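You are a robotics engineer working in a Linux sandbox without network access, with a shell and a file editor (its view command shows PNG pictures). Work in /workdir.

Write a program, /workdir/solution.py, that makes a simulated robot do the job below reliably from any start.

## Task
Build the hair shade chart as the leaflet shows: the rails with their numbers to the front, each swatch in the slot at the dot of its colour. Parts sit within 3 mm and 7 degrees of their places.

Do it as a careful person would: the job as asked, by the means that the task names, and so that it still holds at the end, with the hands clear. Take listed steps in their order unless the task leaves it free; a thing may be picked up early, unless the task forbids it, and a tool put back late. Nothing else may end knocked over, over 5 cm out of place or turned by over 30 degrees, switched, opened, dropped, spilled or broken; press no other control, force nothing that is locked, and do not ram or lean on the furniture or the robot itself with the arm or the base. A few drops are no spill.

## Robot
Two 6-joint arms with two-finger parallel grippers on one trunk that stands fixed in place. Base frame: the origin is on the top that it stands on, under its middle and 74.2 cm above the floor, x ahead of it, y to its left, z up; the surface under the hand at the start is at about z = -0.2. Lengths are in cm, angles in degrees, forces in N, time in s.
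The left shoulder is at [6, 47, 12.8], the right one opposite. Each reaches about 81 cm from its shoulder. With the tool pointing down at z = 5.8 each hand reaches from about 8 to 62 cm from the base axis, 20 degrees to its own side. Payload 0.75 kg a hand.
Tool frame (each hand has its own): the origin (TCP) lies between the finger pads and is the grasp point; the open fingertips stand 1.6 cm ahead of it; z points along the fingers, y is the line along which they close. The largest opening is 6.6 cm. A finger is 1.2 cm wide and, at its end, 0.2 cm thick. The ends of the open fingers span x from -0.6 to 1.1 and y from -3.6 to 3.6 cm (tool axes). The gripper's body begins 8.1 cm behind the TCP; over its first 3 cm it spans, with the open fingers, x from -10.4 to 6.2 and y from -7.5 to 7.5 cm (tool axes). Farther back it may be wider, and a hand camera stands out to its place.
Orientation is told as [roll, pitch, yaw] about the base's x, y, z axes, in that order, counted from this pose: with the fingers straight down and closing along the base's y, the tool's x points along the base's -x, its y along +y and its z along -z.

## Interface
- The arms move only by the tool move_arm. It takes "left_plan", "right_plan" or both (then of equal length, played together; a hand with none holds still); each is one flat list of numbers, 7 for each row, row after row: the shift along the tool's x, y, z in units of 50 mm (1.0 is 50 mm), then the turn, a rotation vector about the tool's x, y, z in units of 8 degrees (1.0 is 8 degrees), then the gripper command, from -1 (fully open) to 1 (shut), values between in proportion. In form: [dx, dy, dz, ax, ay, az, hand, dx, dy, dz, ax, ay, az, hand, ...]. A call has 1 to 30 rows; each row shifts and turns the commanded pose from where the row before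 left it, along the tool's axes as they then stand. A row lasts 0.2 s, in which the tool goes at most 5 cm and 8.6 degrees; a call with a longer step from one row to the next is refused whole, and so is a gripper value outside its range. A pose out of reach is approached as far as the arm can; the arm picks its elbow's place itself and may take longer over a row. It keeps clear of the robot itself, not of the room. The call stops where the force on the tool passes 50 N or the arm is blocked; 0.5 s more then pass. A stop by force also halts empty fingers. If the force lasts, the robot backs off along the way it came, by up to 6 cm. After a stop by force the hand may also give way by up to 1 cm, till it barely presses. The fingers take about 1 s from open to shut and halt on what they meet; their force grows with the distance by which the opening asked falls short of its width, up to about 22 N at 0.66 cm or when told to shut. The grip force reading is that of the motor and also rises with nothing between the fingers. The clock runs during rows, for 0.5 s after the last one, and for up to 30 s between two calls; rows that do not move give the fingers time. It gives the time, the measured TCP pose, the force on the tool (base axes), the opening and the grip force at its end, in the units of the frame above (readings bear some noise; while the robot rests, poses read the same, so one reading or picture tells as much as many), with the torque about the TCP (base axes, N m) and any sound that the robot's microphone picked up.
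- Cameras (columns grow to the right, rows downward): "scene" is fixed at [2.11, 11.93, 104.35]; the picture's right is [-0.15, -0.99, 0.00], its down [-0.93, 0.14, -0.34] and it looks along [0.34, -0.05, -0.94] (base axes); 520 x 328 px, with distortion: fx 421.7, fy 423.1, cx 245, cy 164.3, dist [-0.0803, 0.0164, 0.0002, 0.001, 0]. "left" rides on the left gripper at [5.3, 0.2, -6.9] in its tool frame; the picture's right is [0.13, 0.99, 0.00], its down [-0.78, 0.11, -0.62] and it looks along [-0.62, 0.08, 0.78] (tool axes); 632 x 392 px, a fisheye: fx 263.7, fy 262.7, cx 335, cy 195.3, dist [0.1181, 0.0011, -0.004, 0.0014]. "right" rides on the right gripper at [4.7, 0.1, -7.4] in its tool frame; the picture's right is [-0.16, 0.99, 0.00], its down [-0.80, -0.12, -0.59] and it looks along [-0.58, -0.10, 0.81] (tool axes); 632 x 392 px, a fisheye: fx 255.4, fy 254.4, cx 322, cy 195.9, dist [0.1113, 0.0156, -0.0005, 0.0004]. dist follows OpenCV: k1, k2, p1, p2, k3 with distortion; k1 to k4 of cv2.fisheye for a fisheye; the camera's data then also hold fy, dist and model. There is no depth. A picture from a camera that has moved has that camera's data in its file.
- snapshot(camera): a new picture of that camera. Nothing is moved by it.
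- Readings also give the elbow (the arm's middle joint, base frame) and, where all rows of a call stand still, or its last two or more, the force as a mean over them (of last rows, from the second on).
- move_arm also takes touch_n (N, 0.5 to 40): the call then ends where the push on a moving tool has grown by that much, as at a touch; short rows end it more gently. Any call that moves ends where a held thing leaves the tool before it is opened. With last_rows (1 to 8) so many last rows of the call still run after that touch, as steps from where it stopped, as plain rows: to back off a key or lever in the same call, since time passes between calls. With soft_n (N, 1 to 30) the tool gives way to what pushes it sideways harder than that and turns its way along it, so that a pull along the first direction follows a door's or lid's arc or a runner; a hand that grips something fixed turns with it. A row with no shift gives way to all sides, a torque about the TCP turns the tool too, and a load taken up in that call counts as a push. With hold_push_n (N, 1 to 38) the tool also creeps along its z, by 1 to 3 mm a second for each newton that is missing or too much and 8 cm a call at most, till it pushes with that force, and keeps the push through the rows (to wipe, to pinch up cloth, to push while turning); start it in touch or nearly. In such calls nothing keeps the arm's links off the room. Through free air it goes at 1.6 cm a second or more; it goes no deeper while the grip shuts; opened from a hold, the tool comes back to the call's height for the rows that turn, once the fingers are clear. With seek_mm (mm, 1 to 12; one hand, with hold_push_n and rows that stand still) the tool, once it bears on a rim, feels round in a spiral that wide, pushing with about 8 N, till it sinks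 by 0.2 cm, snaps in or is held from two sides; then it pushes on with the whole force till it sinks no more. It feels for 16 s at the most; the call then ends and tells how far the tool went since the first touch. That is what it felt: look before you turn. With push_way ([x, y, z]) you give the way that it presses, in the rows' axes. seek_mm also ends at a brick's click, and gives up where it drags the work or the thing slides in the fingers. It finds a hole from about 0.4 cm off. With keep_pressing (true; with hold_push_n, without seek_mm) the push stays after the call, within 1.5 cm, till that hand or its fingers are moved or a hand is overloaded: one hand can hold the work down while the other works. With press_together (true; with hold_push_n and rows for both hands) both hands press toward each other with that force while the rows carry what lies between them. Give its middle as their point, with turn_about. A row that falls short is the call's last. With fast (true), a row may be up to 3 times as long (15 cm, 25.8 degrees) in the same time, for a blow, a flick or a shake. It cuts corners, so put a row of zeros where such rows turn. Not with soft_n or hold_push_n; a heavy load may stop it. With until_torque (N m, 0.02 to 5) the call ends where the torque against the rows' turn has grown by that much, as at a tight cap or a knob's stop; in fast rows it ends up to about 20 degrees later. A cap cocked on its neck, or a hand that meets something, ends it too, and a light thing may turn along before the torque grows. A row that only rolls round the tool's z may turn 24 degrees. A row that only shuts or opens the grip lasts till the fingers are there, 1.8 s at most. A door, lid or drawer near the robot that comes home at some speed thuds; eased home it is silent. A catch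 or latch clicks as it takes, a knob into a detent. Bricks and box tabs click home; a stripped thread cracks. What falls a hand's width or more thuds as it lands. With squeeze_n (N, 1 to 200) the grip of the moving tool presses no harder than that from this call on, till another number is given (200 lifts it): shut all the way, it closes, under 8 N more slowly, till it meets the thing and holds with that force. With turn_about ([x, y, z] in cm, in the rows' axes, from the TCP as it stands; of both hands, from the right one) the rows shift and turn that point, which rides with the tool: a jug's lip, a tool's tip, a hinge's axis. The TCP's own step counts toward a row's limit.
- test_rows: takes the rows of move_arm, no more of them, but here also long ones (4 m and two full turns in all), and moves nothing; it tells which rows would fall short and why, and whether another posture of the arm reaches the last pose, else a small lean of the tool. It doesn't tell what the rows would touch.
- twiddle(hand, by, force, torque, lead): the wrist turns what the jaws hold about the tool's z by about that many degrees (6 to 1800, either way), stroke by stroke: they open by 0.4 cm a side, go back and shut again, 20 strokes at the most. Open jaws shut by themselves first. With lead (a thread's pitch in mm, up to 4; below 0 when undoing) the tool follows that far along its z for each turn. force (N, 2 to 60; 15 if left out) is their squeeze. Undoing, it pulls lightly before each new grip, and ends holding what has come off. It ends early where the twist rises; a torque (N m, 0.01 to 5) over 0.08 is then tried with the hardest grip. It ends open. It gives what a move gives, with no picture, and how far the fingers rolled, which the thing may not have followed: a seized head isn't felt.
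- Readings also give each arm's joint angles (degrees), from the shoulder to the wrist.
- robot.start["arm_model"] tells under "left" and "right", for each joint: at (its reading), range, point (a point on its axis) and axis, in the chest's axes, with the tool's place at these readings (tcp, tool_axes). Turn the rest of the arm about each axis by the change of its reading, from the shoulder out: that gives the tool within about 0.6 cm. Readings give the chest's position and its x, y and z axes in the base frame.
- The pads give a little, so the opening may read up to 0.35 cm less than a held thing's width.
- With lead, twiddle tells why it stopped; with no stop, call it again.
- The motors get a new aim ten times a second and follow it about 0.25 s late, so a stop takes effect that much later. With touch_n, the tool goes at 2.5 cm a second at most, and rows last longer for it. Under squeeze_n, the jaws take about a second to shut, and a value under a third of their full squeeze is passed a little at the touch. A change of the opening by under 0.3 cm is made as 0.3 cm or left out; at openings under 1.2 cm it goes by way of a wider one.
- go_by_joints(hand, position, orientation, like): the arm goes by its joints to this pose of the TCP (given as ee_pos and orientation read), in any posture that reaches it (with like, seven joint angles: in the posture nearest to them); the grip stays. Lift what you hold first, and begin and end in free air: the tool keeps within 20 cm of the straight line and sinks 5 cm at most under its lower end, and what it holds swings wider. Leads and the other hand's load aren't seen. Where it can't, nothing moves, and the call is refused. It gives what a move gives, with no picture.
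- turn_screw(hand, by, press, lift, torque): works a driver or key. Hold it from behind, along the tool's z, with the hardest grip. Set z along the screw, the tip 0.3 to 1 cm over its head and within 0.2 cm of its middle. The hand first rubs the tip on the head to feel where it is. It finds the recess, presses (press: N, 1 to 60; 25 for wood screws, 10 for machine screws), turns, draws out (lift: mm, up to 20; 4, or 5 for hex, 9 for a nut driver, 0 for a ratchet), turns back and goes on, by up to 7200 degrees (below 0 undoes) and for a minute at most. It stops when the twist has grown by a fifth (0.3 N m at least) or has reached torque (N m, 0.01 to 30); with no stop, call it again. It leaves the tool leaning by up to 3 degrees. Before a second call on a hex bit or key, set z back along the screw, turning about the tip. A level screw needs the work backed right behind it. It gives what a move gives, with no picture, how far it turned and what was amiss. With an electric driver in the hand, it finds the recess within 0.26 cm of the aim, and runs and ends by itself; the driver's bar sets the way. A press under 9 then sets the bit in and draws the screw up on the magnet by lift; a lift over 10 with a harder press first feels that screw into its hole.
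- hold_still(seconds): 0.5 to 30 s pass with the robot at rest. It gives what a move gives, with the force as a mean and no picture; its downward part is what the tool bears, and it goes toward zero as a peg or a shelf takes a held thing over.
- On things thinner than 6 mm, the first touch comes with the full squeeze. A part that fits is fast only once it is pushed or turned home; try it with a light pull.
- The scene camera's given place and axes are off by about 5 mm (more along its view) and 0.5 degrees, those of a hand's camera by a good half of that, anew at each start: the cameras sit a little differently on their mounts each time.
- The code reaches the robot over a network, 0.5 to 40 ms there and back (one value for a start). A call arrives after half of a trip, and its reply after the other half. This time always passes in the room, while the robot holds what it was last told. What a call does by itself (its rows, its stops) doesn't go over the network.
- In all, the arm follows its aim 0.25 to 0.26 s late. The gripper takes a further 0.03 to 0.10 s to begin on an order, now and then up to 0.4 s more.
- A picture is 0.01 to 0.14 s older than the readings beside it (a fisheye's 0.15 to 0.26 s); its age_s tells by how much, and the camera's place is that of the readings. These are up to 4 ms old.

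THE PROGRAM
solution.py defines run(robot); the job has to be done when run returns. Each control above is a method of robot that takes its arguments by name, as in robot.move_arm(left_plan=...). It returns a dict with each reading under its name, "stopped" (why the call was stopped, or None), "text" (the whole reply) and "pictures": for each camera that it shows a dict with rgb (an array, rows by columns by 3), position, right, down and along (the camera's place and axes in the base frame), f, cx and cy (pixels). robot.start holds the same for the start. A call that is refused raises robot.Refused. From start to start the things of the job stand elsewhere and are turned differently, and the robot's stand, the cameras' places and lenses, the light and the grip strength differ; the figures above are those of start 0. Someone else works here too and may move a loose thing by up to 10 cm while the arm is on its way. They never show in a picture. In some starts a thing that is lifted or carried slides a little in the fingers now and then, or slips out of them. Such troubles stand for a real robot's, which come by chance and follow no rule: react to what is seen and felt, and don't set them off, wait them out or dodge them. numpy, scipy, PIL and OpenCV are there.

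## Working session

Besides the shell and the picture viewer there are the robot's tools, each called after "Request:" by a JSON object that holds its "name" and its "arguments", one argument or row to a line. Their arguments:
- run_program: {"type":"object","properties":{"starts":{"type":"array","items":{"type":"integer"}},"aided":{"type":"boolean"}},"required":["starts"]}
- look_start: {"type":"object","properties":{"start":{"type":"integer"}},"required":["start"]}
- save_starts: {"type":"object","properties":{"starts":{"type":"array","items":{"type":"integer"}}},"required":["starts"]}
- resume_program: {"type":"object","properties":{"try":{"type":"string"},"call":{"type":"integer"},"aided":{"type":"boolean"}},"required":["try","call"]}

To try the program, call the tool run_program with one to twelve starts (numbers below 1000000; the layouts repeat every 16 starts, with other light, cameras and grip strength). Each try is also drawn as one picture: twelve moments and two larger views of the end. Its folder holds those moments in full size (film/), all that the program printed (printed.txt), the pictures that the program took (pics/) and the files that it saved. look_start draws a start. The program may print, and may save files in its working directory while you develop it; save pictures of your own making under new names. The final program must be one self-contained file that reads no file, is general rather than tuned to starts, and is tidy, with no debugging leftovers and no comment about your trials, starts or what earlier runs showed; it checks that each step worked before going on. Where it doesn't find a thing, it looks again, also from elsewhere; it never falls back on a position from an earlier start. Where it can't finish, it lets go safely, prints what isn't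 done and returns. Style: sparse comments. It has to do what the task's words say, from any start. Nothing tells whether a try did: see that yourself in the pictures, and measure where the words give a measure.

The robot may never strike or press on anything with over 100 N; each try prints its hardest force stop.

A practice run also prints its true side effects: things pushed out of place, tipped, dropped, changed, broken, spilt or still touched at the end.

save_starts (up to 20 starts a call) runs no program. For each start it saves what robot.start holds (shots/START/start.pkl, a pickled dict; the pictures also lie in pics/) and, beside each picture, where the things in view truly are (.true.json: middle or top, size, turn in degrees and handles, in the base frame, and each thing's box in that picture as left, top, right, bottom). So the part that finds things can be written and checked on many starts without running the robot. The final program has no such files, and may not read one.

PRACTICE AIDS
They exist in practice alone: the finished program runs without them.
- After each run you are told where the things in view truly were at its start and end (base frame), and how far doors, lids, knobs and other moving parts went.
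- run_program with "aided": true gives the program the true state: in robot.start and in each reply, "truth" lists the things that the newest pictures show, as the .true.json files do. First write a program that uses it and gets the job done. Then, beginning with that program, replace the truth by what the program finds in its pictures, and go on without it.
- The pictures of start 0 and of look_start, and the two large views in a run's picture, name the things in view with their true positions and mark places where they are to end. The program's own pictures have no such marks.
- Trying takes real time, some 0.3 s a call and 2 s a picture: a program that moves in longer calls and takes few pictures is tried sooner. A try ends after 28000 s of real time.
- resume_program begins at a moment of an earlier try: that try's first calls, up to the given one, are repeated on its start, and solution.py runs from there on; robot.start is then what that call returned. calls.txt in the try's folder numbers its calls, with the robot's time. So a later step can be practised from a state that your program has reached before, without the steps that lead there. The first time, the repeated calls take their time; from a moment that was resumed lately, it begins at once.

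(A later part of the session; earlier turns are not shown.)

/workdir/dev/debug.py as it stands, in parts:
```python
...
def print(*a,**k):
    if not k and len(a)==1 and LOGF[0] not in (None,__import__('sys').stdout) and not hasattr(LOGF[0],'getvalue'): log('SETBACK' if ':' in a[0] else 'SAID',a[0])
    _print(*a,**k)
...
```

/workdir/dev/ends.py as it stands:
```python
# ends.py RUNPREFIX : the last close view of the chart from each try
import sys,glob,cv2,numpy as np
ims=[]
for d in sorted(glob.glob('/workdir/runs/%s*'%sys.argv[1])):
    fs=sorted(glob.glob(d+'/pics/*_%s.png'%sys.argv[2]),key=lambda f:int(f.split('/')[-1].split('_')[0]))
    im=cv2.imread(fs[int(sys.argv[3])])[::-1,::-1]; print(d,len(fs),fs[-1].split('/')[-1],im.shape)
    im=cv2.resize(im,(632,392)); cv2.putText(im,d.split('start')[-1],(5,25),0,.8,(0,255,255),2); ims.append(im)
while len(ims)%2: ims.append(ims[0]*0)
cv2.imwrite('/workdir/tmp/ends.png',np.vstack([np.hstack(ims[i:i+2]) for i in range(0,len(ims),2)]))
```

View /workdir/tmp/ends.png

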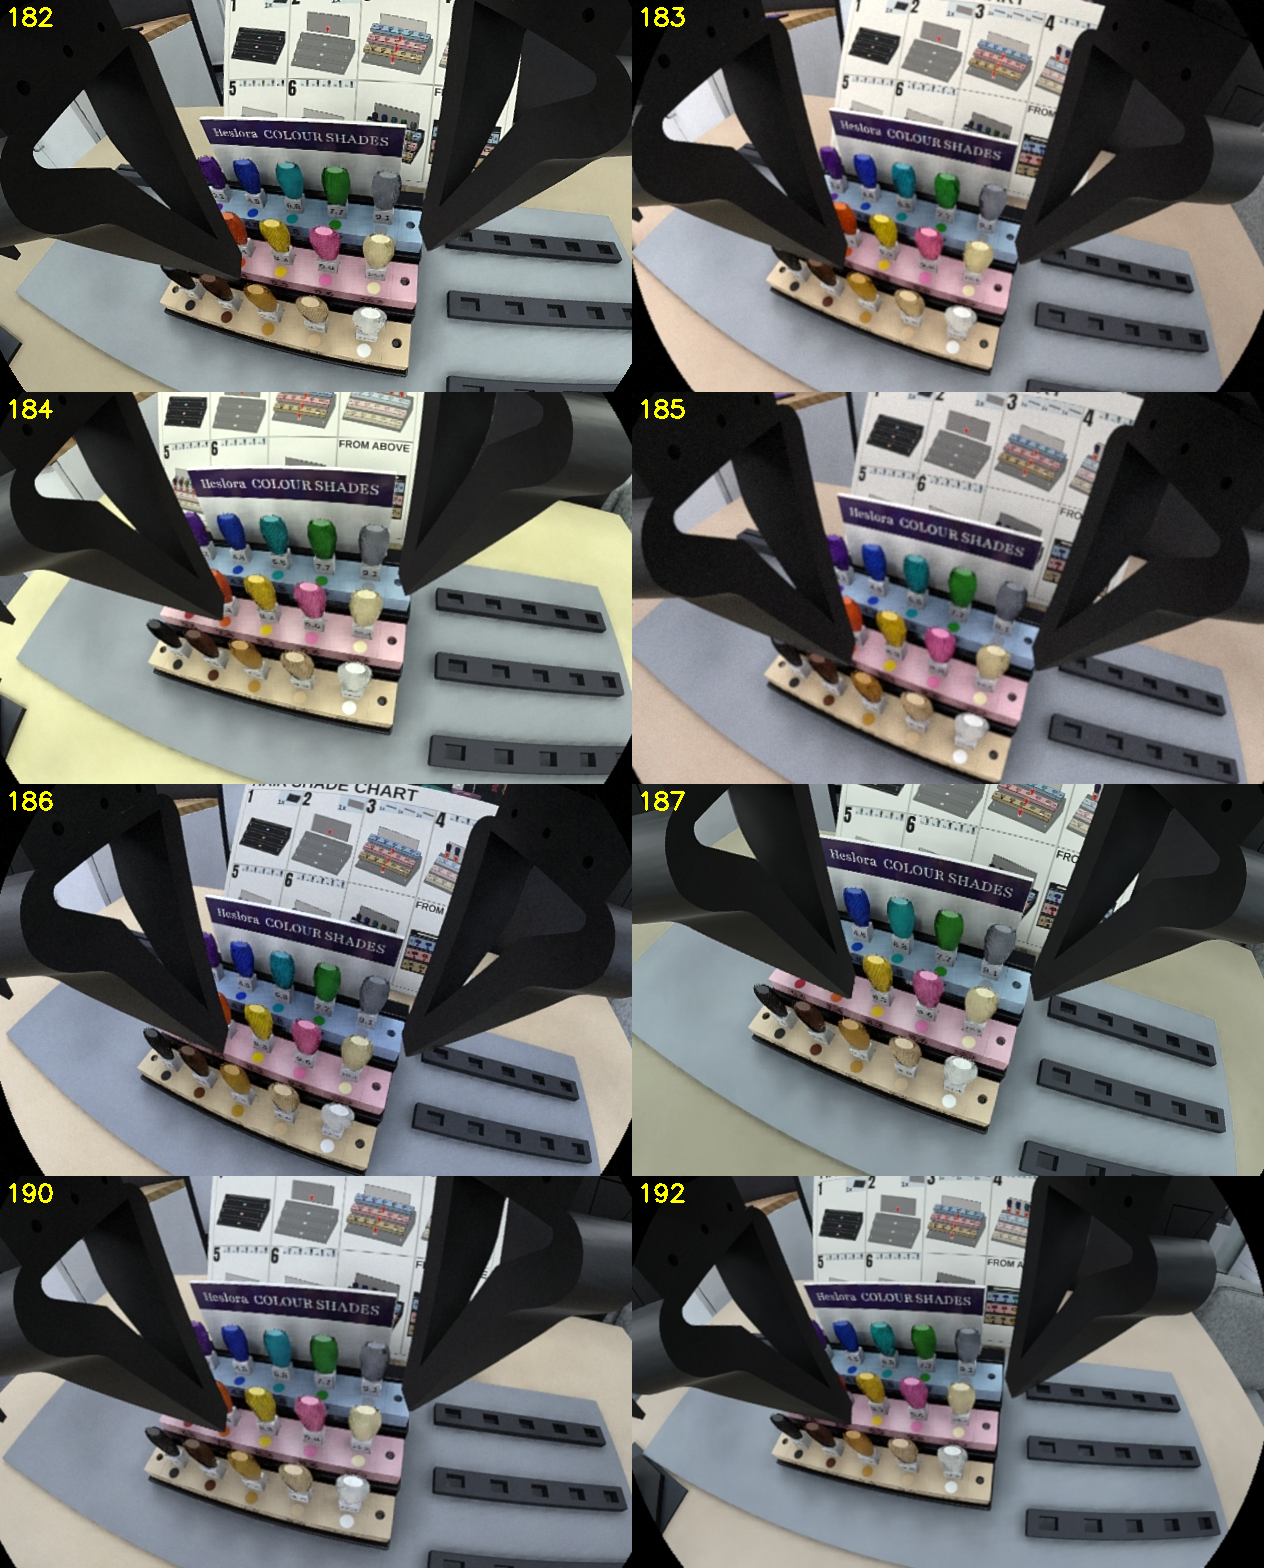

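Request:
{"name": "run_program", "arguments": {
  "starts": [188,189,191,193,194,195,196,197]
}}

```text
start 188: the program ran to its end; ended at 988 s after 452 calls; force stops 0; side effects: none; picture: runs/039_start188/film.png
truly, at the start (base frame, cm): header sign middle [39.4, 27.9, 5.5], turned 100.0 degrees; natural shade rail middle [25.2, 25.5, 1.2], turned 100.0 degrees; hair swatch middle [44.7, -22.5, 3.7], turned -81.0 degrees; hair swatch middle [30.2, -34.4, 3.7], turned -80.0 degrees; hair swatch middle [41.6, -18.0, 3.7], turned 85.0 degrees; hair swatch middle [28.7, -25.3, 3.7], turned -80.0 degrees; hair swatch middle [47.1, -36.1, 3.7], turned 100.0 degrees; warm shade rail middle [30.9, 27.5, 1.2], turned 102.0 degrees; hair swatch middle [37.5, -28.4, 3.7], turned -80.0 degrees; hair swatch middle [35.9, -19.4, 3.7], turned 96.0 degrees; hair swatch middle [29.4, -29.8, 3.7], turned -80.0 degrees; hair swatch middle [31.0, -38.9, 3.7], turned -80.0 degrees; hair swatch middle [38.3, -33.0, 3.7], turned -80.0 degrees; cool shade rail middle [18.6, 24.3, 1.2], turned -80.0 degrees; hair swatch middle [43.4, -27.6, 3.7], turned -67.0 degrees; hair swatch middle [27.9, -20.8, 3.7], turned -80.0 degrees
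truly, at the end (base frame, cm): header sign middle [40.6, 0.0, 10.5], turned 100.0 degrees; natural shade rail middle [27.7, -2.3, 2.5], turned -80.0 degrees; hair swatch middle [26.7, 6.1, 5.5], turned -80.0 degrees; hair swatch middle [27.4, 1.9, 5.5], turned -80.0 degrees; hair swatch middle [28.1, -2.3, 5.5], turned 99.0 degrees; hair swatch middle [28.8, -6.4, 5.5], turned -81.0 degrees; hair swatch middle [29.6, -10.6, 5.5], turned 99.0 degrees; warm shade rail middle [32.5, -1.5, 4.4], turned -80.0 degrees; hair swatch middle [31.4, 6.9, 7.4], turned -80.0 degrees; hair swatch middle [32.1, 2.8, 7.4], turned 100.0 degrees; hair swatch middle [32.8, -1.4, 7.4], turned -80.0 degrees; hair swatch middle [33.6, -5.5, 7.4], turned -80.0 degrees; hair swatch middle [34.3, -9.7, 7.4], turned -80.0 degrees; cool shade rail middle [37.3, -0.7, 6.3], turned -80.0 degrees; hair swatch middle [36.2, 7.7, 9.4], turned -80.0 degrees; hair swatch middle [36.9, 3.6, 9.4], turned -80.0 degrees
The chart is complete.

start 189: the program ran to its end; ended at 1089 s after 502 calls; force stops 0; side effects: none; picture: runs/039_start189/film.png
truly, at the start (base frame, cm): header sign middle [44.3, 32.2, 5.1], turned 96.0 degrees; natural shade rail middle [37.5, 32.4, 0.8], turned 89.0 degrees; hair swatch middle [37.8, -14.6, 3.3], turned -84.0 degrees; hair swatch middle [31.2, -29.1, 3.3], turned -84.0 degrees; hair swatch middle [43.7, -14.5, 3.3], turned 106.0 degrees; hair swatch middle [30.2, -20.0, 3.3], turned -84.0 degrees; hair swatch middle [39.3, -28.2, 3.3], turned -84.0 degrees; warm shade rail middle [29.8, 32.9, 0.8], turned 102.0 degrees; hair swatch middle [37.6, -32.9, 3.3], turned -85.0 degrees; hair swatch middle [44.5, -19.9, 3.3],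 turned 93.0 degrees; hair swatch middle [30.7, -24.6, 3.3], turned -84.0 degrees; hair swatch middle [31.7, -33.7, 3.3], turned -84.0 degrees; hair swatch middle [47.3, -27.4, 3.3], turned 96.0 degrees; cool shade rail middle [23.4, 30.0, 0.8], turned -84.0 degrees; hair swatch middle [46.8, -22.8, 3.3], turned 102.0 degrees; hair swatch middle [29.7, -15.4, 3.3], turned -84.0 degrees
truly, at the end (base frame, cm): header sign middle [43.5, 4.3, 10.1], turned 96.0 degrees; natural shade rail middle [30.6, 2.9, 2.1], turned -84.0 degrees; hair swatch middle [30.1, 11.3, 5.2], turned -85.0 degrees; hair swatch middle [30.6, 7.1, 5.2], turned -84.0 degrees; hair swatch middle [31.0, 3.0, 5.2], turned 96.0 degrees; hair swatch middle [31.5, -1.2, 5.2], turned -84.0 degrees; hair swatch middle [31.9, -5.4, 5.2], turned -84.0 degrees; warm shade rail middle [35.4, 3.4, 4.1], turned -84.0 degrees; hair swatch middle [34.9, 11.8, 7.1], turned -84.0 degrees; hair swatch middle [35.3, 7.6, 7.1], turned 96.0 degrees; hair swatch middle [35.7, 3.5, 7.1], turned -84.0 degrees; hair swatch middle [36.2, -0.7, 7.1], turned -84.0 degrees; hair swatch middle [36.6, -4.9, 7.1], turned 96.0 degrees; cool shade rail middle [40.1, 3.8, 6.0], turned -84.0 degrees; hair swatch middle [39.7, 12.2, 9.0], turned 96.0 degrees; hair swatch middle [40.1, 8.0, 9.0], turned -84.0 degrees
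The chart is complete.

start 191: the program ran to its end; ended at 1152 s after 522 calls; force stops 0; side effects: none; picture: runs/039_start191/film.png
truly, at the start (base frame, cm): header sign middle [40.0, 27.7, 6.0], turned 98.0 degrees; natural shade rail middle [33.2, 27.0, 1.6], turned 104.0 degrees; hair swatch middle [44.1, -23.4, 4.2], turned 98.0 degrees; hair swatch middle [29.2, -35.0, 4.2], turned -82.0 degrees; hair swatch middle [45.5, -32.6, 4.2], turned -83.0 degrees; hair swatch middle [27.8, -25.8, 4.2], turned -82.0 degrees; hair swatch middle [36.7, -29.2, 4.2], turned -82.0 degrees; warm shade rail middle [24.5, 27.1, 1.6], turned 98.0 degrees; hair swatch middle [35.9, -38.7, 4.2], turned 107.0 degrees; hair swatch middle [39.4, -33.1, 4.2], turned -70.0 degrees; hair swatch middle [28.5, -30.4, 4.2], turned -82.0 degrees; hair swatch middle [29.9, -39.6, 4.2], turned -82.0 degrees; hair swatch middle [46.2, -37.2, 4.2], turned -78.0 degrees; cool shade rail middle [18.9, 24.6, 1.6], turned -82.0 degrees; hair swatch middle [44.8, -28.0, 4.2], turned 98.0 degrees; hair swatch middle [27.1, -21.2, 4.2], turned -82.0 degrees
truly, at the end (base frame, cm): header sign middle [40.6, -0.7, 11.0], turned 99.0 degrees; natural shade rail middle [27.5, -2.6, 3.0], turned -81.0 degrees; hair swatch middle [26.6, 6.0, 6.0], turned 100.0 degrees; hair swatch middle [27.3, 1.8, 6.0], turned -81.0 degrees; hair swatch middle [27.9, -2.5, 6.0], turned -81.0 degrees; hair swatch middle [28.5, -6.7, 6.0], turned 98.0 degrees; hair swatch middle [29.2, -10.9, 6.0], turned -81.0 degrees; warm shade rail middle [32.3, -1.9, 4.9], turned -82.0 degrees; hair swatch middle [31.4, 6.6, 8.0], turned 98.0 degrees; hair swatch middle [32.0, 2.4,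 8.0], turned -82.0 degrees; hair swatch middle [32.6, -1.8, 8.0], turned -82.0 degrees; hair swatch middle [33.3, -6.1, 8.0], turned -82.0 degrees; hair swatch middle [33.9, -10.3, 8.0], turned -82.0 degrees; cool shade rail middle [37.1, -1.1, 6.9], turned -81.0 degrees; hair swatch middle [36.2, 7.4, 9.9], turned 99.0 degrees; hair swatch middle [36.8, 3.2, 9.9], turned -81.0 degrees
beige swatch: stopped in row 5 (right hand): the held thing left the tool; the commanded pose is now the measured one
The chart is complete.

start 193: the program ran to its end; ended at 1323 s after 582 calls; force stops 0; side effects: none; picture: runs/039_start193/film.png
truly, at the start (base frame, cm): header sign middle [43.7, 38.6, 5.3], turned 96.0 degrees; natural shade rail middle [37.5, 38.1, 0.9], turned 106.0 degrees; hair swatch middle [37.5, -18.3, 3.5], turned 96.0 degrees; hair swatch middle [29.7, -23.7, 3.5], turned -84.0 degrees; hair swatch middle [40.5, -25.5, 3.5], turned -110.0 degrees; hair swatch middle [28.8, -14.4, 3.5], turned -84.0 degrees; hair swatch middle [45.2, -12.8, 3.5], turned 96.0 degrees; warm shade rail middle [30.4, 37.5, 0.9], turned 98.0 degrees; hair swatch middle [48.6, -25.6, 3.5], turned 89.0 degrees; hair swatch middle [37.9, -22.9, 3.5], turned -84.0 degrees; hair swatch middle [29.2, -19.0, 3.5], turned -84.0 degrees; hair swatch middle [30.1, -28.3, 3.5], turned -84.0 degrees; hair swatch middle [36.6, -9.0, 3.5], turned 96.0 degrees; cool shade rail middle [22.4, 36.6, 0.9], turned -84.0 degrees; hair swatch middle [46.1, -22.1, 3.5], turned -84.0 degrees; hair swatch middle [28.3, -9.8, 3.5], turned -84.0 degrees
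truly, at the end (base frame, cm): header sign middle [42.7, 10.2, 10.3], turned 96.0 degrees; natural shade rail middle [29.5, 8.8, 2.2], turned -84.0 degrees; hair swatch middle [28.9, 17.4, 5.3], turned 96.0 degrees; hair swatch middle [29.4, 13.1, 5.3], turned -84.0 degrees; hair swatch middle [29.9, 8.9, 5.3], turned -85.0 degrees; hair swatch middle [30.4, 4.6, 5.3], turned -84.0 degrees; hair swatch middle [30.8, 0.3, 5.3], turned 97.0 degrees; warm shade rail middle [34.4, 9.2, 4.2], turned -84.0 degrees; hair swatch middle [33.9, 17.8, 7.2], turned 96.0 degrees; hair swatch middle [34.3, 13.6, 7.2], turned -84.0 degrees; hair swatch middle [34.7, 9.3, 7.2], turned -84.0 degrees; hair swatch middle [35.2, 5.0, 7.2], turned -84.0 degrees; hair swatch middle [35.6, 0.8, 7.2], turned 96.0 degrees; cool shade rail middle [39.2, 9.8, 6.1], turned -84.0 degrees; hair swatch middle [38.7, 18.4, 9.2], turned -84.0 degrees; hair swatch middle [39.2, 14.1, 9.2], turned -84.0 degrees
teal swatch: stopped in row 25 (right hand): the held thing left the tool; the commanded pose is now the measured one
The chart is complete.

start 194: the program ran to its end; ended at 1186 s after 534 calls; force stops 0; side effects: none; picture: runs/039_start194/film.png
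truly, at the start (base frame, cm): header sign middle [44.4, 34.1, 5.3], turned -83.0 degrees; natural shade rail middle [30.5, 30.5, 0.9], turned 96.0 degrees; hair swatch middle [41.0, -33.5, 3.5], turned 97.0 degrees; hair swatch middle [32.0, -29.8, 3.5], turned -83.0 degrees; hair swatch middle [39.2, -19.3, 3.5], turned -83.0 degrees; hair swatch middle [30.8, -20.4, 3.5], turned -83.0 degrees; hair swatch middle [44.8, -14.1, 3.5], turned 98.0 degrees; warm shade rail middle [36.6, 33.1, 0.9], turned 97.0 degrees; hair swatch middle [38.6, -14.6, 3.5], turned 97.0 degrees; hair swatch middle [38.1, -27.9, 3.5], turned -90.0 degrees; hair swatch middle [31.4, -25.1, 3.5], turned -83.0 degrees; hair swatch middle [32.6, -34.5, 3.5], turned -83.0 degrees; hair swatch middle [47.5, -18.3, 3.5], turned -83.0 degrees; cool shade rail middle [22.8, 31.4, 0.9], turned -83.0 degrees; hair swatch middle [47.2, -33.9, 3.5], turned 87.0 degrees; hair swatch middle [30.2, -15.7, 3.5], turned -83.0 degrees
truly, at the end (base frame, cm): header sign middle [44.4, 5.0, 10.5], turned -83.0 degrees; natural shade rail middle [31.0, 3.3, 2.2], turned -83.0 degrees; hair swatch middle [30.3, 12.1, 5.4], turned 97.0 degrees; hair swatch middle [30.8, 7.7, 5.4], turned -83.0 degrees; hair swatch middle [31.4, 3.4, 5.4], turned -83.0 degrees; hair swatch middle [32.0, -0.9, 5.4], turned -83.0 degrees; hair swatch middle [32.6, -5.2, 5.4], turned 97.0 degrees; warm shade rail middle [35.9, 4.0, 4.2], turned -83.0 degrees; hair swatch middle [35.2, 12.7, 7.3], turned 97.0 degrees; hair swatch middle [35.8, 8.3, 7.3], turned -83.0 degrees; hair swatch middle [36.3, 4.0, 7.3], turned -83.0 degrees; hair swatch middle [36.8, -0.3, 7.3], turned -82.0 degrees; hair swatch middle [37.4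, -4.6, 7.3], turned -83.0 degrees; cool shade rail middle [40.8, 4.6, 6.2], turned -83.0 degrees; hair swatch middle [40.1, 13.3, 9.3], turned 97.0 degrees; hair swatch middle [40.7, 8.9, 9.3], turned -83.0 degrees
The chart is complete.

start 195: the program ran to its end; ended at 1157 s after 507 calls; force stops 0; side effects: none; picture: runs/039_start195/film.png
truly, at the start (base frame, cm): header sign middle [36.7, 26.9, 5.1], turned 102.0 degrees; natural shade rail middle [31.2, 24.8, 0.9], turned 93.0 degrees; hair swatch middle [37.3, -28.6, 3.4], turned 102.0 degrees; hair swatch middle [30.4, -34.7, 3.4], turned -78.0 degrees; hair swatch middle [35.3, -19.8, 3.4], turned 102.0 degrees; hair swatch middle [28.5, -25.9, 3.4], turned -78.0 degrees; hair swatch middle [39.2, -37.5, 3.4], turned 102.0 degrees; warm shade rail middle [22.9, 23.8, 0.9], turned 102.0 degrees; hair swatch middle [44.7, -36.0, 3.4], turned 108.0 degrees; hair swatch middle [44.1, -22.5, 3.4], turned -78.0 degrees; hair swatch middle [29.4, -30.3, 3.4], turned -78.0 degrees; hair swatch middle [31.4, -39.2, 3.4], turned -78.0 degrees; hair swatch middle [46.1, -31.3, 3.4], turned -79.0 degrees; cool shade rail middle [16.4, 22.4, 0.9], turned -78.0 degrees; hair swatch middle [36.3, -24.2, 3.4], turned 102.0 degrees; hair swatch middle [27.5, -21.5, 3.4], turned -78.0 degrees
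truly, at the end (base frame, cm): header sign middle [39.1, -0.6, 10.0], turned 102.0 degrees; natural shade rail middle [26.7, -3.4, 2.2], turned -78.0 degrees; hair swatch middle [25.3, 4.8, 5.1], turned 102.0 degrees; hair swatch middle [26.2, 0.8, 5.1], turned -78.0 degrees; hair swatch middle [27.0, -3.3, 5.1], turned 102.0 degrees; hair swatch middle [27.9, -7.3, 5.1], turned -77.0 degrees; hair swatch middle [28.8, -11.4, 5.1], turned 102.0 degrees; warm shade rail middle [31.2, -2.3, 4.1], turned -77.0 degrees; hair swatch middle [29.8, 5.9, 7.0], turned 103.0 degrees; hair swatch middle [30.7, 1.9, 7.0], turned -77.0 degrees; hair swatch middle [31.6, -2.2, 7.0], turned -77.0 degrees; hair swatch middle [32.5, -6.3, 7.0], turned -77.0 degrees; hair swatch middle [33.4, -10.3, 7.0], turned -77.0 degrees; cool shade rail middle [35.8, -1.3, 5.9], turned -78.0 degrees; hair swatch middle [34.5, 6.9, 8.9], turned 102.0 degrees; hair swatch middle [35.4, 2.8, 8.9], turned -78.0 degrees
natural rail: stopped in row 24 (left hand): the held thing left the tool; the commanded pose is now the measured one
warm rail: the warm rail is not where it was
The chart is complete.

start 196: the program ran to its end; ended at 1075 s after 515 calls; force stops 0; side effects: none; picture: runs/039_start196/film.png
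truly, at the start (base frame, cm): header sign middle [37.0, 28.7, 5.4], turned 99.0 degrees; natural shade rail middle [31.5, 24.8, 1.2], turned -84.0 degrees; hair swatch middle [45.8, -34.7, 3.6], turned 99.0 degrees; hair swatch middle [29.5, -32.8, 3.6], turned -81.0 degrees; hair swatch middle [43.7, -21.5, 3.6], turned 99.0 degrees; hair swatch middle [28.1, -24.0, 3.6], turned -81.0 degrees; hair swatch middle [44.4, -25.9, 3.6], turned 101.0 degrees; warm shade rail middle [25.5, 25.3, 1.2], turned -81.0 degrees; hair swatch middle [35.3, -33.3, 3.6], turned 111.0 degrees; hair swatch middle [38.0, -35.9, 3.6], turned -81.0 degrees; hair swatch middle [28.8, -28.4, 3.6], turned -81.0 degrees; hair swatch middle [30.2, -37.2, 3.6], turned -81.0 degrees; hair swatch middle [35.2, -18.3, 3.6], turned 101.0 degrees; cool shade rail middle [19.0, 24.3, 1.2], turned -81.0 degrees; hair swatch middle [42.2, -30.7, 3.6], turned -75.0 degrees; hair swatch middle [27.4, -19.6, 3.6], turned -81.0 degrees
truly, at the end (base frame, cm): header sign middle [40.0, 0.3, 10.2], turned 99.0 degrees; natural shade rail middle [27.6, -1.6, 2.5], turned -81.0 degrees; hair swatch middle [26.7, 6.5, 5.4], turned 99.0 degrees; hair swatch middle [27.3, 2.5, 5.4], turned -81.0 degrees; hair swatch middle [28.0, -1.6, 5.4], turned 99.0 degrees; hair swatch middle [28.6, -5.6, 5.4], turned -81.0 degrees; hair swatch middle [29.3, -9.6, 5.4], turned 100.0 degrees; warm shade rail middle [32.1, -0.9, 4.3], turned -81.0 degrees; hair swatch middle [31.2, 7.2, 7.3], turned 100.0 degrees; hair swatch middle [31.8, 3.2, 7.3], turned -81.0 degrees; hair swatch middle [32.5, -0.9, 7.3], turned -81.0 degrees; hair swatch middle [33.1, -4.9, 7.3], turned -81.0 degrees; hair swatch middle [33.8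, -9.0, 7.3], turned 99.0 degrees; cool shade rail middle [36.8, -0.2, 6.2], turned -81.0 degrees; hair swatch middle [35.9, 7.9, 9.1], turned -81.0 degrees; hair swatch middle [36.5, 3.9, 9.1], turned -81.0 degrees
The chart is complete.

start 197: the program ran to its end; ended at 1098 s after 505 calls; force stops 0; side effects: none; picture: runs/039_start197/film.png
truly, at the start (base frame, cm): header sign middle [49.8, 32.1, 5.6], turned 85.0 degrees; natural shade rail middle [41.8, 31.1, 1.1], turned -93.0 degrees; hair swatch middle [40.0, -33.9, 3.8], turned -95.0 degrees; hair swatch middle [23.7, -27.6, 3.8], turned -95.0 degrees; hair swatch middle [33.4, -14.2, 3.8], turned -93.0 degrees; hair swatch middle [24.6, -18.1, 3.8], turned -95.0 degrees; hair swatch middle [41.4, -19.7, 3.8], turned 85.0 degrees; warm shade rail middle [35.0, 33.5, 1.1], turned -95.0 degrees; hair swatch middle [40.9, -24.4, 3.8], turned -95.0 degrees; hair swatch middle [38.2, -27.2, 3.8], turned -103.0 degrees; hair swatch middle [24.1, -22.8, 3.8], turned -95.0 degrees; hair swatch middle [23.2, -32.3, 3.8], turned -95.0 degrees; hair swatch middle [32.1, -28.4, 3.8], turned -101.0 degrees; cool shade rail middle [28.1, 34.2, 1.1], turned -95.0 degrees; hair swatch middle [33.0, -18.9, 3.8], turned -95.0 degrees; hair swatch middle [25.0, -13.4, 3.8], turned -95.0 degrees
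truly, at the end (base frame, cm): header sign middle [43.4, 3.9, 10.8], turned 85.0 degrees; natural shade rail middle [29.9, 5.2, 2.5], turned -95.0 degrees; hair swatch middle [31.2, 13.8, 5.7], turned -95.0 degrees; hair swatch middle [30.8, 9.4, 5.7], turned -95.0 degrees; hair swatch middle [30.3, 5.1, 5.7], turned -95.0 degrees; hair swatch middle [29.9, 0.8, 5.7], turned -95.0 degrees; hair swatch middle [29.5, -3.6, 5.7], turned 85.0 degrees; warm shade rail middle [34.9, 4.7, 4.5], turned -95.0 degrees; hair swatch middle [36.1, 13.3, 7.6], turned -95.0 degrees; hair swatch middle [35.7, 9.0, 7.6], turned -96.0 degrees; hair swatch middle [35.3, 4.6, 7.6], turned -95.0 degrees; hair swatch middle [34.9, 0.3, 7.6], turned -95.0 degrees; hair swatch middle [34.5, -4.0, 7.6], turned -95.0 degrees; cool shade rail middle [39.9, 4.2, 6.5], turned -95.0 degrees; hair swatch middle [41.1, 12.9, 9.6], turned -95.0 degrees; hair swatch middle [40.7, 8.5, 9.6], turned -95.0 degrees
The chart is complete.
```

```bash
cd /workdir && md5sum solution.py runs/039_start194/solution.py && python3 dev/ends.py 039 right -2 && cp tmp/ends.png tmp/ends_r.png && python3 dev/ends.py 039 left -2 >/dev/null && cp tmp/ends.png tmp/ends_l.png; ls runs/039_start194; head -c 600 runs/039_start194/printed.txt
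```

```text
3ffa1007885f7cf81666069522350a56  solution.py
3ffa1007885f7cf81666069522350a56  runs/039_start194/solution.py
/workdir/runs/039_start188 110 503_right.png (392, 632, 3)
/workdir/runs/039_start189 112 554_right.png (392, 632, 3)
/workdir/runs/039_start191 120 577_right.png (392, 632, 3)
/workdir/runs/039_start193 121 638_right.png (392, 632, 3)
/workdir/runs/039_start194 115 588_right.png (392, 632, 3)
/workdir/runs/039_start195 111 557_right.png (392, 632, 3)
/workdir/runs/039_start196 120 568_right.png (392, 632, 3)
/workdir/runs/039_start197 113 557_right.png (392, 632, 3)
calls.txt
film
film.png
pics
printed.txt
solution.py
The chart is complete.
```

View /workdir/tmp/ends_r.png

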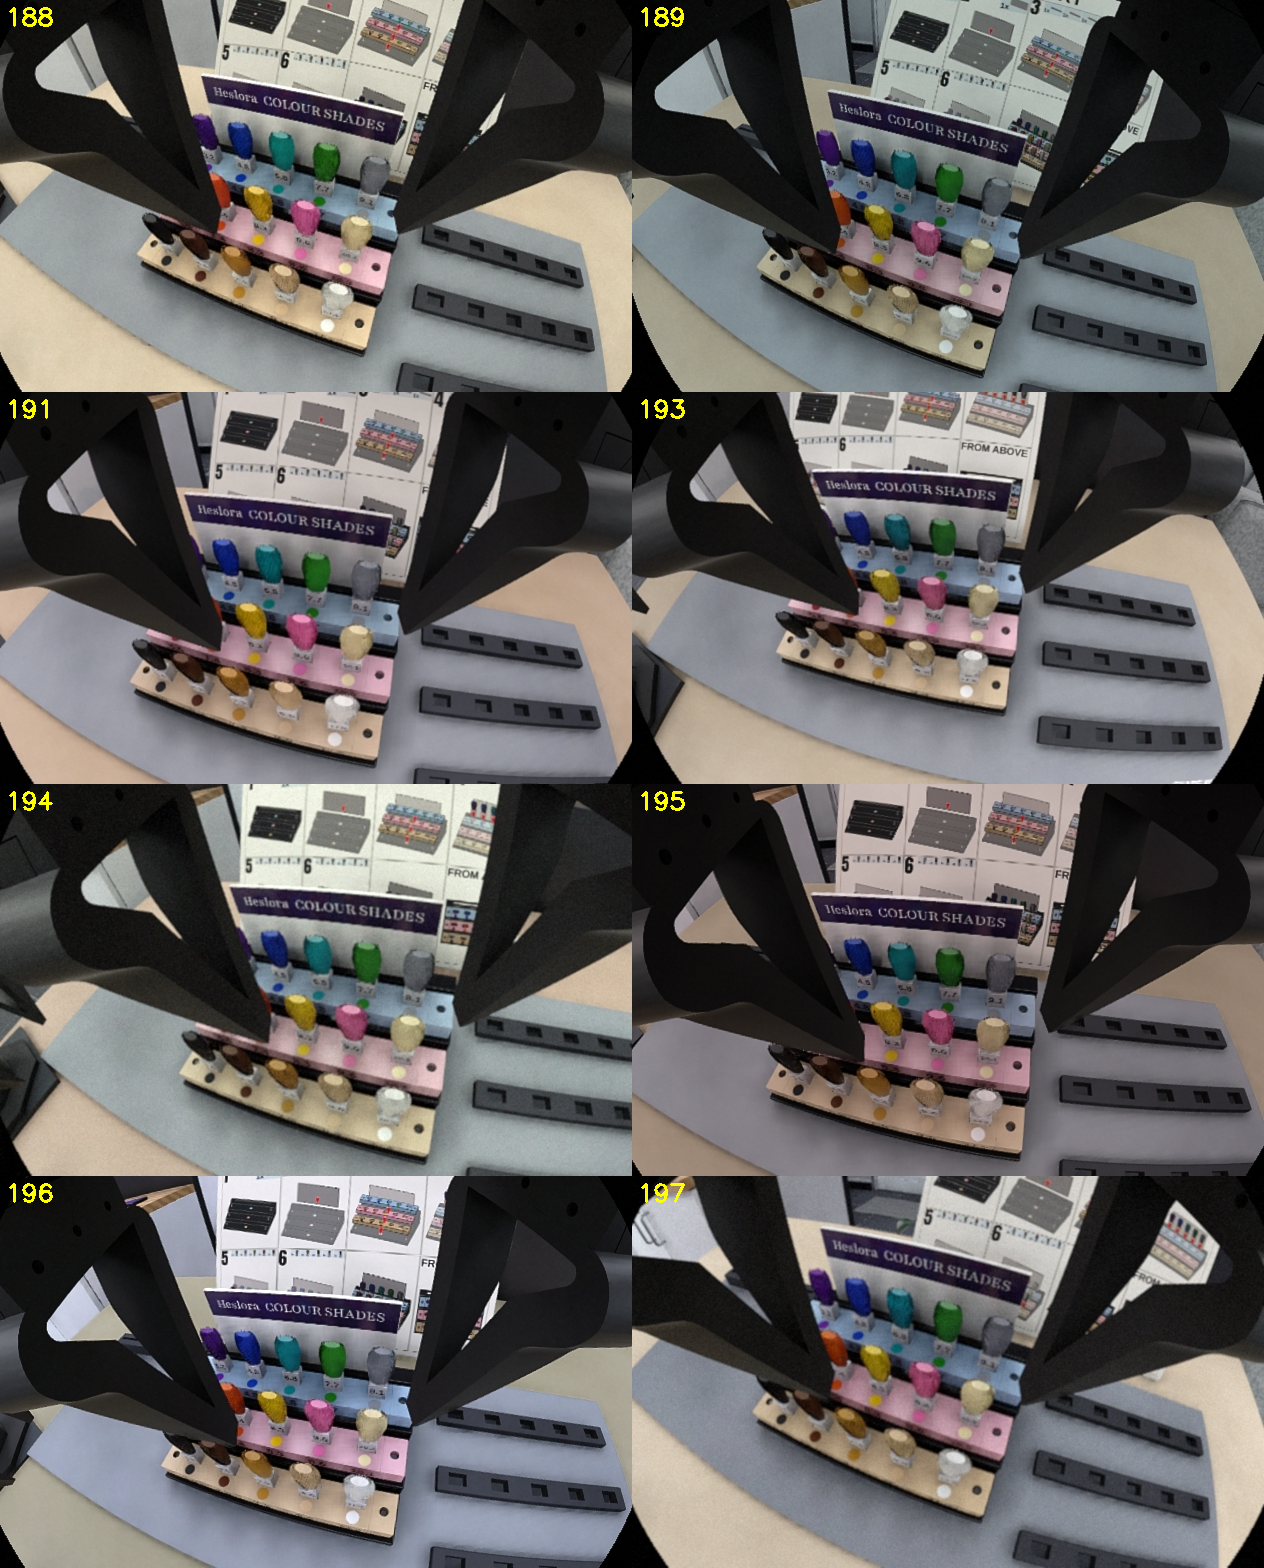

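View /workdir/runs/039_start194/film.png

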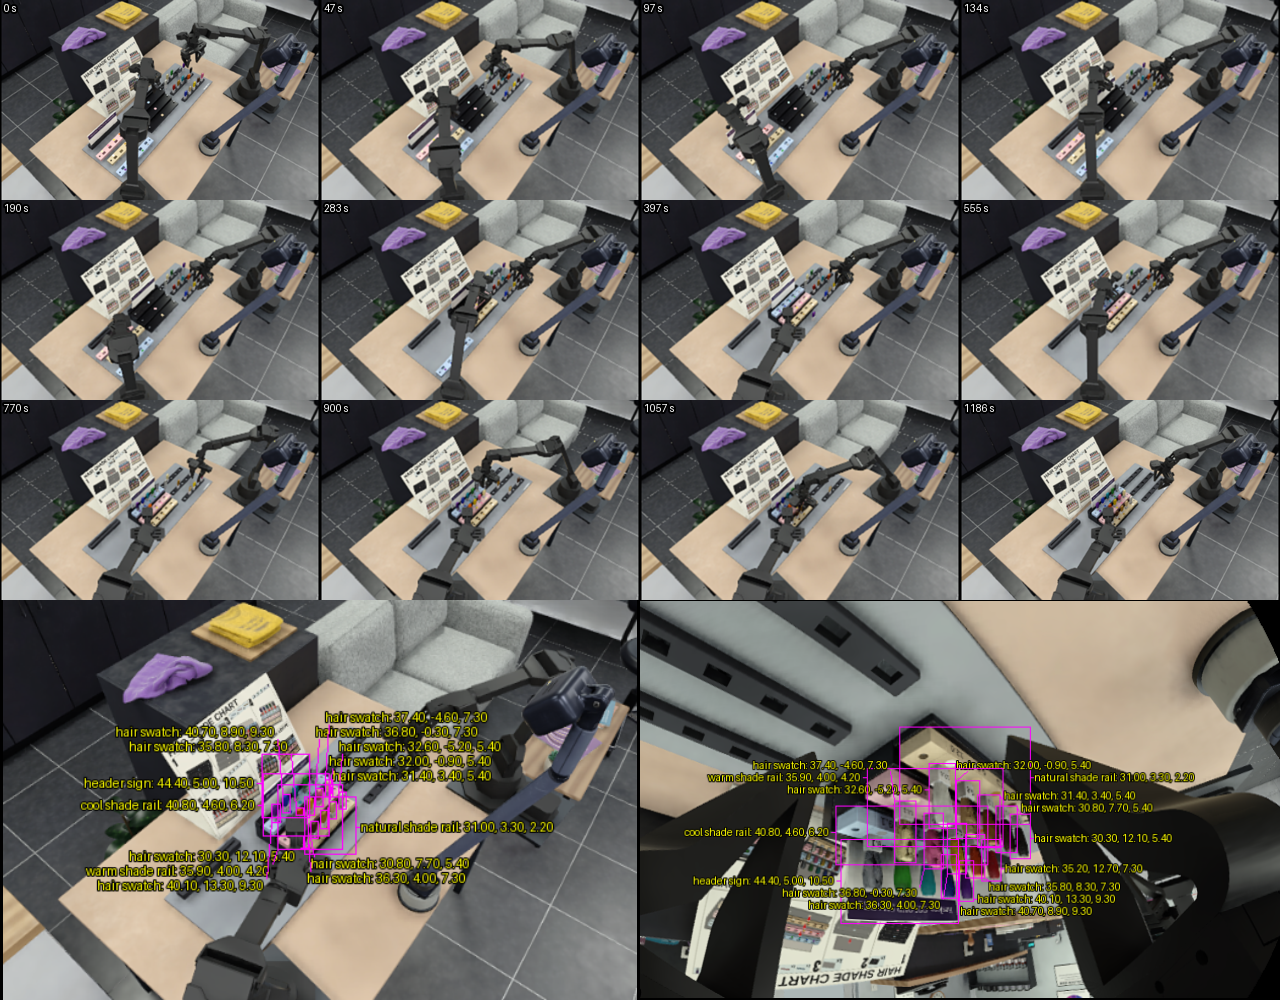

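```bash
cd /workdir && cat > dev/measure.py <<'E'
# true end positions from the replies of runs 038 and 039, against the chart's layout (best-fit place, turn and size)
import numpy as np
from scipy.optimize import least_squares
D={
182:"42.1 3.0 10.4 29.3 3.3 2.5 29.9 11.7 5.5 29.8 7.5 5.5 29.7 3.3 5.5 29.6 -0.9 5.5 29.4 -5.1 5.5 34.1 3.2 4.4 34.7 11.5 7.4 34.6 7.3 7.4 34.5 3.2 7.4 34.4 -1.0 7.4 34.3 -5.2 7.4 38.8 3.0 6.3 39.4 11.4 9.3 39.3 7.2 9.3",
183:"40.7 -2.4 10.0 28.0 -3.5 2.3 27.7 4.8 5.2 28.0 0.7 5.2 28.4 -3.4 5.2 28.7 -7.5 5.2 29.1 -11.6 5.2 32.7 -3.1 4.2 32.4 5.1 7.1 32.7 1.0 7.1 33.1 -3.0 7.1 33.4 -7.1 7.1 33.8 -11.2 7.1 37.3 -2.7 6.0 37.0 5.5 9.0 37.4 1.4 9.0",
184:"41.0 0.0 10.5 27.4 1.5 2.3 28.7 10.1 5.4 28.3 5.8 5.4 27.8 1.5 5.4 27.3 -2.9 5.4 26.9 -7.2 5.4 32.3 1.0 4.3 33.6 9.6 7.4 33.1 5.2 7.4 32.7 0.9 7.4 32.2 -3.4 7.4 31.8 -7.7 7.4 37.3 0.5 6.3 38.7 9.1 9.4 38.2 4.8 9.4",
185:"38.2 -0.4 10.7 25.4 2.9 2.6 27.8 11.1 5.6 26.8 7.0 5.6 25.8 2.8 5.6 24.7 -1.4 5.6 23.7 -5.5 5.6 30.0 1.7 4.5 32.5 9.9 7.6 31.5 5.8 7.6 30.4 1.6 7.6 29.3 -2.5 7.6 28.3 -6.7 7.6 34.8 0.5 6.5 37.3 8.7 9.5 36.3 4.6 9.5",
186:"39.5 2.5 10.2 26.7 4.7 2.2 28.5 13.1 5.2 27.8 8.9 5.2 27.1 4.6 5.2 26.4 0.4 5.2 25.6 -3.8 5.2 31.5 3.9 4.1 33.3 12.3 7.2 32.6 8.1 7.2 31.9 3.9 7.2 31.1 -0.4 7.2 30.4 -4.5 7.2 36.2 3.1 6.0 38.1 11.4 9.1 37.4 7.2 9.1",
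187:"42.2 -1.7 11.2 29.0 0.5 3.0 30.8 8.9 6.1 30.0 4.7 6.1 29.3 0.4 6.1 28.7 -3.9 6.1 28.0 -8.1 6.1 33.8 -0.3 5.0 35.6 8.1 8.1 34.9 3.9 8.1 34.2 -0.4 8.1 33.5 -4.7 8.1 32.8 -8.9 8.1 38.6 -1.1 6.9 40.5 7.4 10.0 39.8 3.1 10.0",
190:"45.1 2.7 10.4 32.2 4.2 2.5 33.5 12.5 5.5 33.0 8.3 5.5 32.6 4.1 5.5 32.1 -0.1 5.5 31.6 -4.2 5.5 36.9 3.6 4.4 38.3 11.9 7.4 37.8 7.7 7.4 37.3 3.6 7.4 36.8 -0.6 7.4 36.3 -4.8 7.4 41.7 3.1 6.3 43.1 11.4 9.3 42.6 7.1 9.3",
192:"43.1 11.3 11.1 29.6 10.1 2.8 29.2 18.8 6.0 29.6 14.5 6.0 30.0 10.1 6.0 30.5 5.8 6.0 30.9 1.4 6.0 34.6 10.6 4.8 34.1 19.3 8.0 34.6 15.0 8.0 35.1 10.6 8.0 35.5 6.3 8.0 35.9 1.9 8.0 39.5 11.0 6.8 39.1 19.8 10.0 39.5 15.4 10.0",
188:"40.6 0.0 10.5 27.7 -2.3 2.5 26.7 6.1 5.5 27.4 1.9 5.5 28.1 -2.3 5.5 28.8 -6.4 5.5 29.6 -10.6 5.5 32.5 -1.5 4.4 31.4 6.9 7.4 32.1 2.8 7.4 32.8 -1.4 7.4 33.6 -5.5 7.4 34.3 -9.7 7.4 37.3 -0.7 6.3 36.2 7.7 9.4 36.9 3.6 9.4",
189:"43.5 4.3 10.1 30.6 2.9 2.1 30.1 11.3 5.2 30.6 7.1 5.2 31.0 3.0 5.2 31.5 -1.2 5.2 31.9 -5.4 5.2 35.4 3.4 4.1 34.9 11.8 7.1 35.3 7.6 7.1 35.7 3.5 7.1 36.2 -0.7 7.1 36.6 -4.9 7.1 40.1 3.8 6.0 39.7 12.2 9.0 40.1 8.0 9.0",
191:"40.6 -0.7 11.0 27.5 -2.6 3.0 26.6 6.0 6.0 27.3 1.8 6.0 27.9 -2.5 6.0 28.5 -6.7 6.0 29.2 -10.9 6.0 32.3 -1.9 4.9 31.4 6.6 8.0 32.0 2.4 8.0 32.6 -1.8 8.0 33.3 -6.1 8.0 33.9 -10.3 8.0 37.1 -1.1 6.9 36.2 7.4 9.9 36.8 3.2 9.9",
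193:"42.7 10.2 10.3 29.5 8.8 2.2 28.9 17.4 5.3 29.4 13.1 5.3 29.9 8.9 5.3 30.4 4.6 5.3 30.8 0.3 5.3 34.4 9.2 4.2 33.9 17.8 7.2 34.3 13.6 7.2 34.7 9.3 7.2 35.2 5.0 7.2 35.6 0.8 7.2 39.2 9.8 6.1 38.7 18.4 9.2 39.2 14.1 9.2",
194:"44.4 5.0 10.5 31.0 3.3 2.2 30.3 12.1 5.4 30.8 7.7 5.4 31.4 3.4 5.4 32.0 -0.9 5.4 32.6 -5.2 5.4 35.9 4.0 4.2 35.2 12.7 7.3 35.8 8.3 7.3 36.3 4.0 7.3 36.8 -0.3 7.3 37.4 -4.6 7.3 40.8 4.6 6.2 40.1 13.3 9.3 40.7 8.9 9.3",
195:"39.1 -0.6 10.0 26.7 -3.4 2.2 25.3 4.8 5.1 26.2 0.8 5.1 27.0 -3.3 5.1 27.9 -7.3 5.1 28.8 -11.4 5.1 31.2 -2.3 4.1 29.8 5.9 7.0 30.7 1.9 7.0 31.6 -2.2 7.0 32.5 -6.3 7.0 33.4 -10.3 7.0 35.8 -1.3 5.9 34.5 6.9 8.9 35.4 2.8 8.9",
196:"40.0 0.3 10.2 27.6 -1.6 2.5 26.7 6.5 5.4 27.3 2.5 5.4 28.0 -1.6 5.4 28.6 -5.6 5.4 29.3 -9.6 5.4 32.1 -0.9 4.3 31.2 7.2 7.3 31.8 3.2 7.3 32.5 -0.9 7.3 33.1 -4.9 7.3 33.8 -9.0 7.3 36.8 -0.2 6.2 35.9 7.9 9.1 36.5 3.9 9.1",
197:"43.4 3.9 10.8 29.9 5.2 2.5 31.2 13.8 5.7 30.8 9.4 5.7 30.3 5.1 5.7 29.9 0.8 5.7 29.5 -3.6 5.7 34.9 4.7 4.5 36.1 13.3 7.6 35.7 9.0 7.6 35.3 4.6 7.6 34.9 0.3 7.6 34.5 -4.0 7.6 39.9 4.2 6.5 41.1 12.9 9.6 40.7 8.5 9.6"}
M=[(8.6,0,6.86-1.66+5.36)]
for i,top in enumerate((1.32,3.34,5.35)):
    M+=[((i-1)*5.02,0,top+.07+.85)]+[((i-1)*5.02+.41,4.408*j,top+.07+1.7-1.22+3.52) for j in (2,1,0,-1,-2)]
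M=np.array(M[:16])
for s,t in D.items():
    P=np.array(t.split(),float).reshape(16,3)
    def res(p):
        c,n=np.cos(p[3]),np.sin(p[3]); return p[4]*M@np.array([[c,n,0],[-n,c,0],[0,0,1]])+p[:3]-P
    e=10*np.linalg.norm(res(least_squares(lambda p:res(p)[1:].ravel(),[33,0,0,0,1]).x),axis=1)
    print(s,'mm: sign %.1f rails %.1f swatches %.1f'%(e[0],e[[1,7,13]].max(),np.delete(e,[0,1,7,13]).max()))
E
python3 dev/measure.py; cat src/*.py | md5sum; grep -n "truth\|pickle\|imwrite\|imread\|log(" solution.py | grep -v "np.log"; grep -n "print(" solution.py
```

```text
182 mm: sign 1.4 rails 0.6 swatches 0.8
183 mm: sign 0.6 rails 0.5 swatches 0.7
184 mm: sign 2.3 rails 0.6 swatches 1.2
185 mm: sign 1.0 rails 0.7 swatches 1.1
186 mm: sign 1.9 rails 1.0 swatches 0.9
187 mm: sign 0.8 rails 0.9 swatches 0.8
190 mm: sign 0.6 rails 0.6 swatches 0.9
192 mm: sign 1.1 rails 1.0 swatches 1.0
188 mm: sign 0.9 rails 1.0 swatches 0.9
189 mm: sign 0.9 rails 0.9 swatches 0.9
191 mm: sign 1.2 rails 0.6 swatches 1.1
193 mm: sign 0.5 rails 1.1 swatches 1.1
194 mm: sign 1.1 rails 0.6 swatches 1.1
195 mm: sign 0.6 rails 1.0 swatches 1.0
196 mm: sign 0.3 rails 0.8 swatches 1.1
197 mm: sign 0.6 rails 0.7 swatches 0.9
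3ffa1007885f7cf81666069522350a56  -
1730:            print(f'{thing.name}: {setback}')
1777:        print(f'Stopped: {setback}')
1781:    print('Not in place: ' + ', '.join(undone(world)) if undone(world) else 'The chart is complete.')
```

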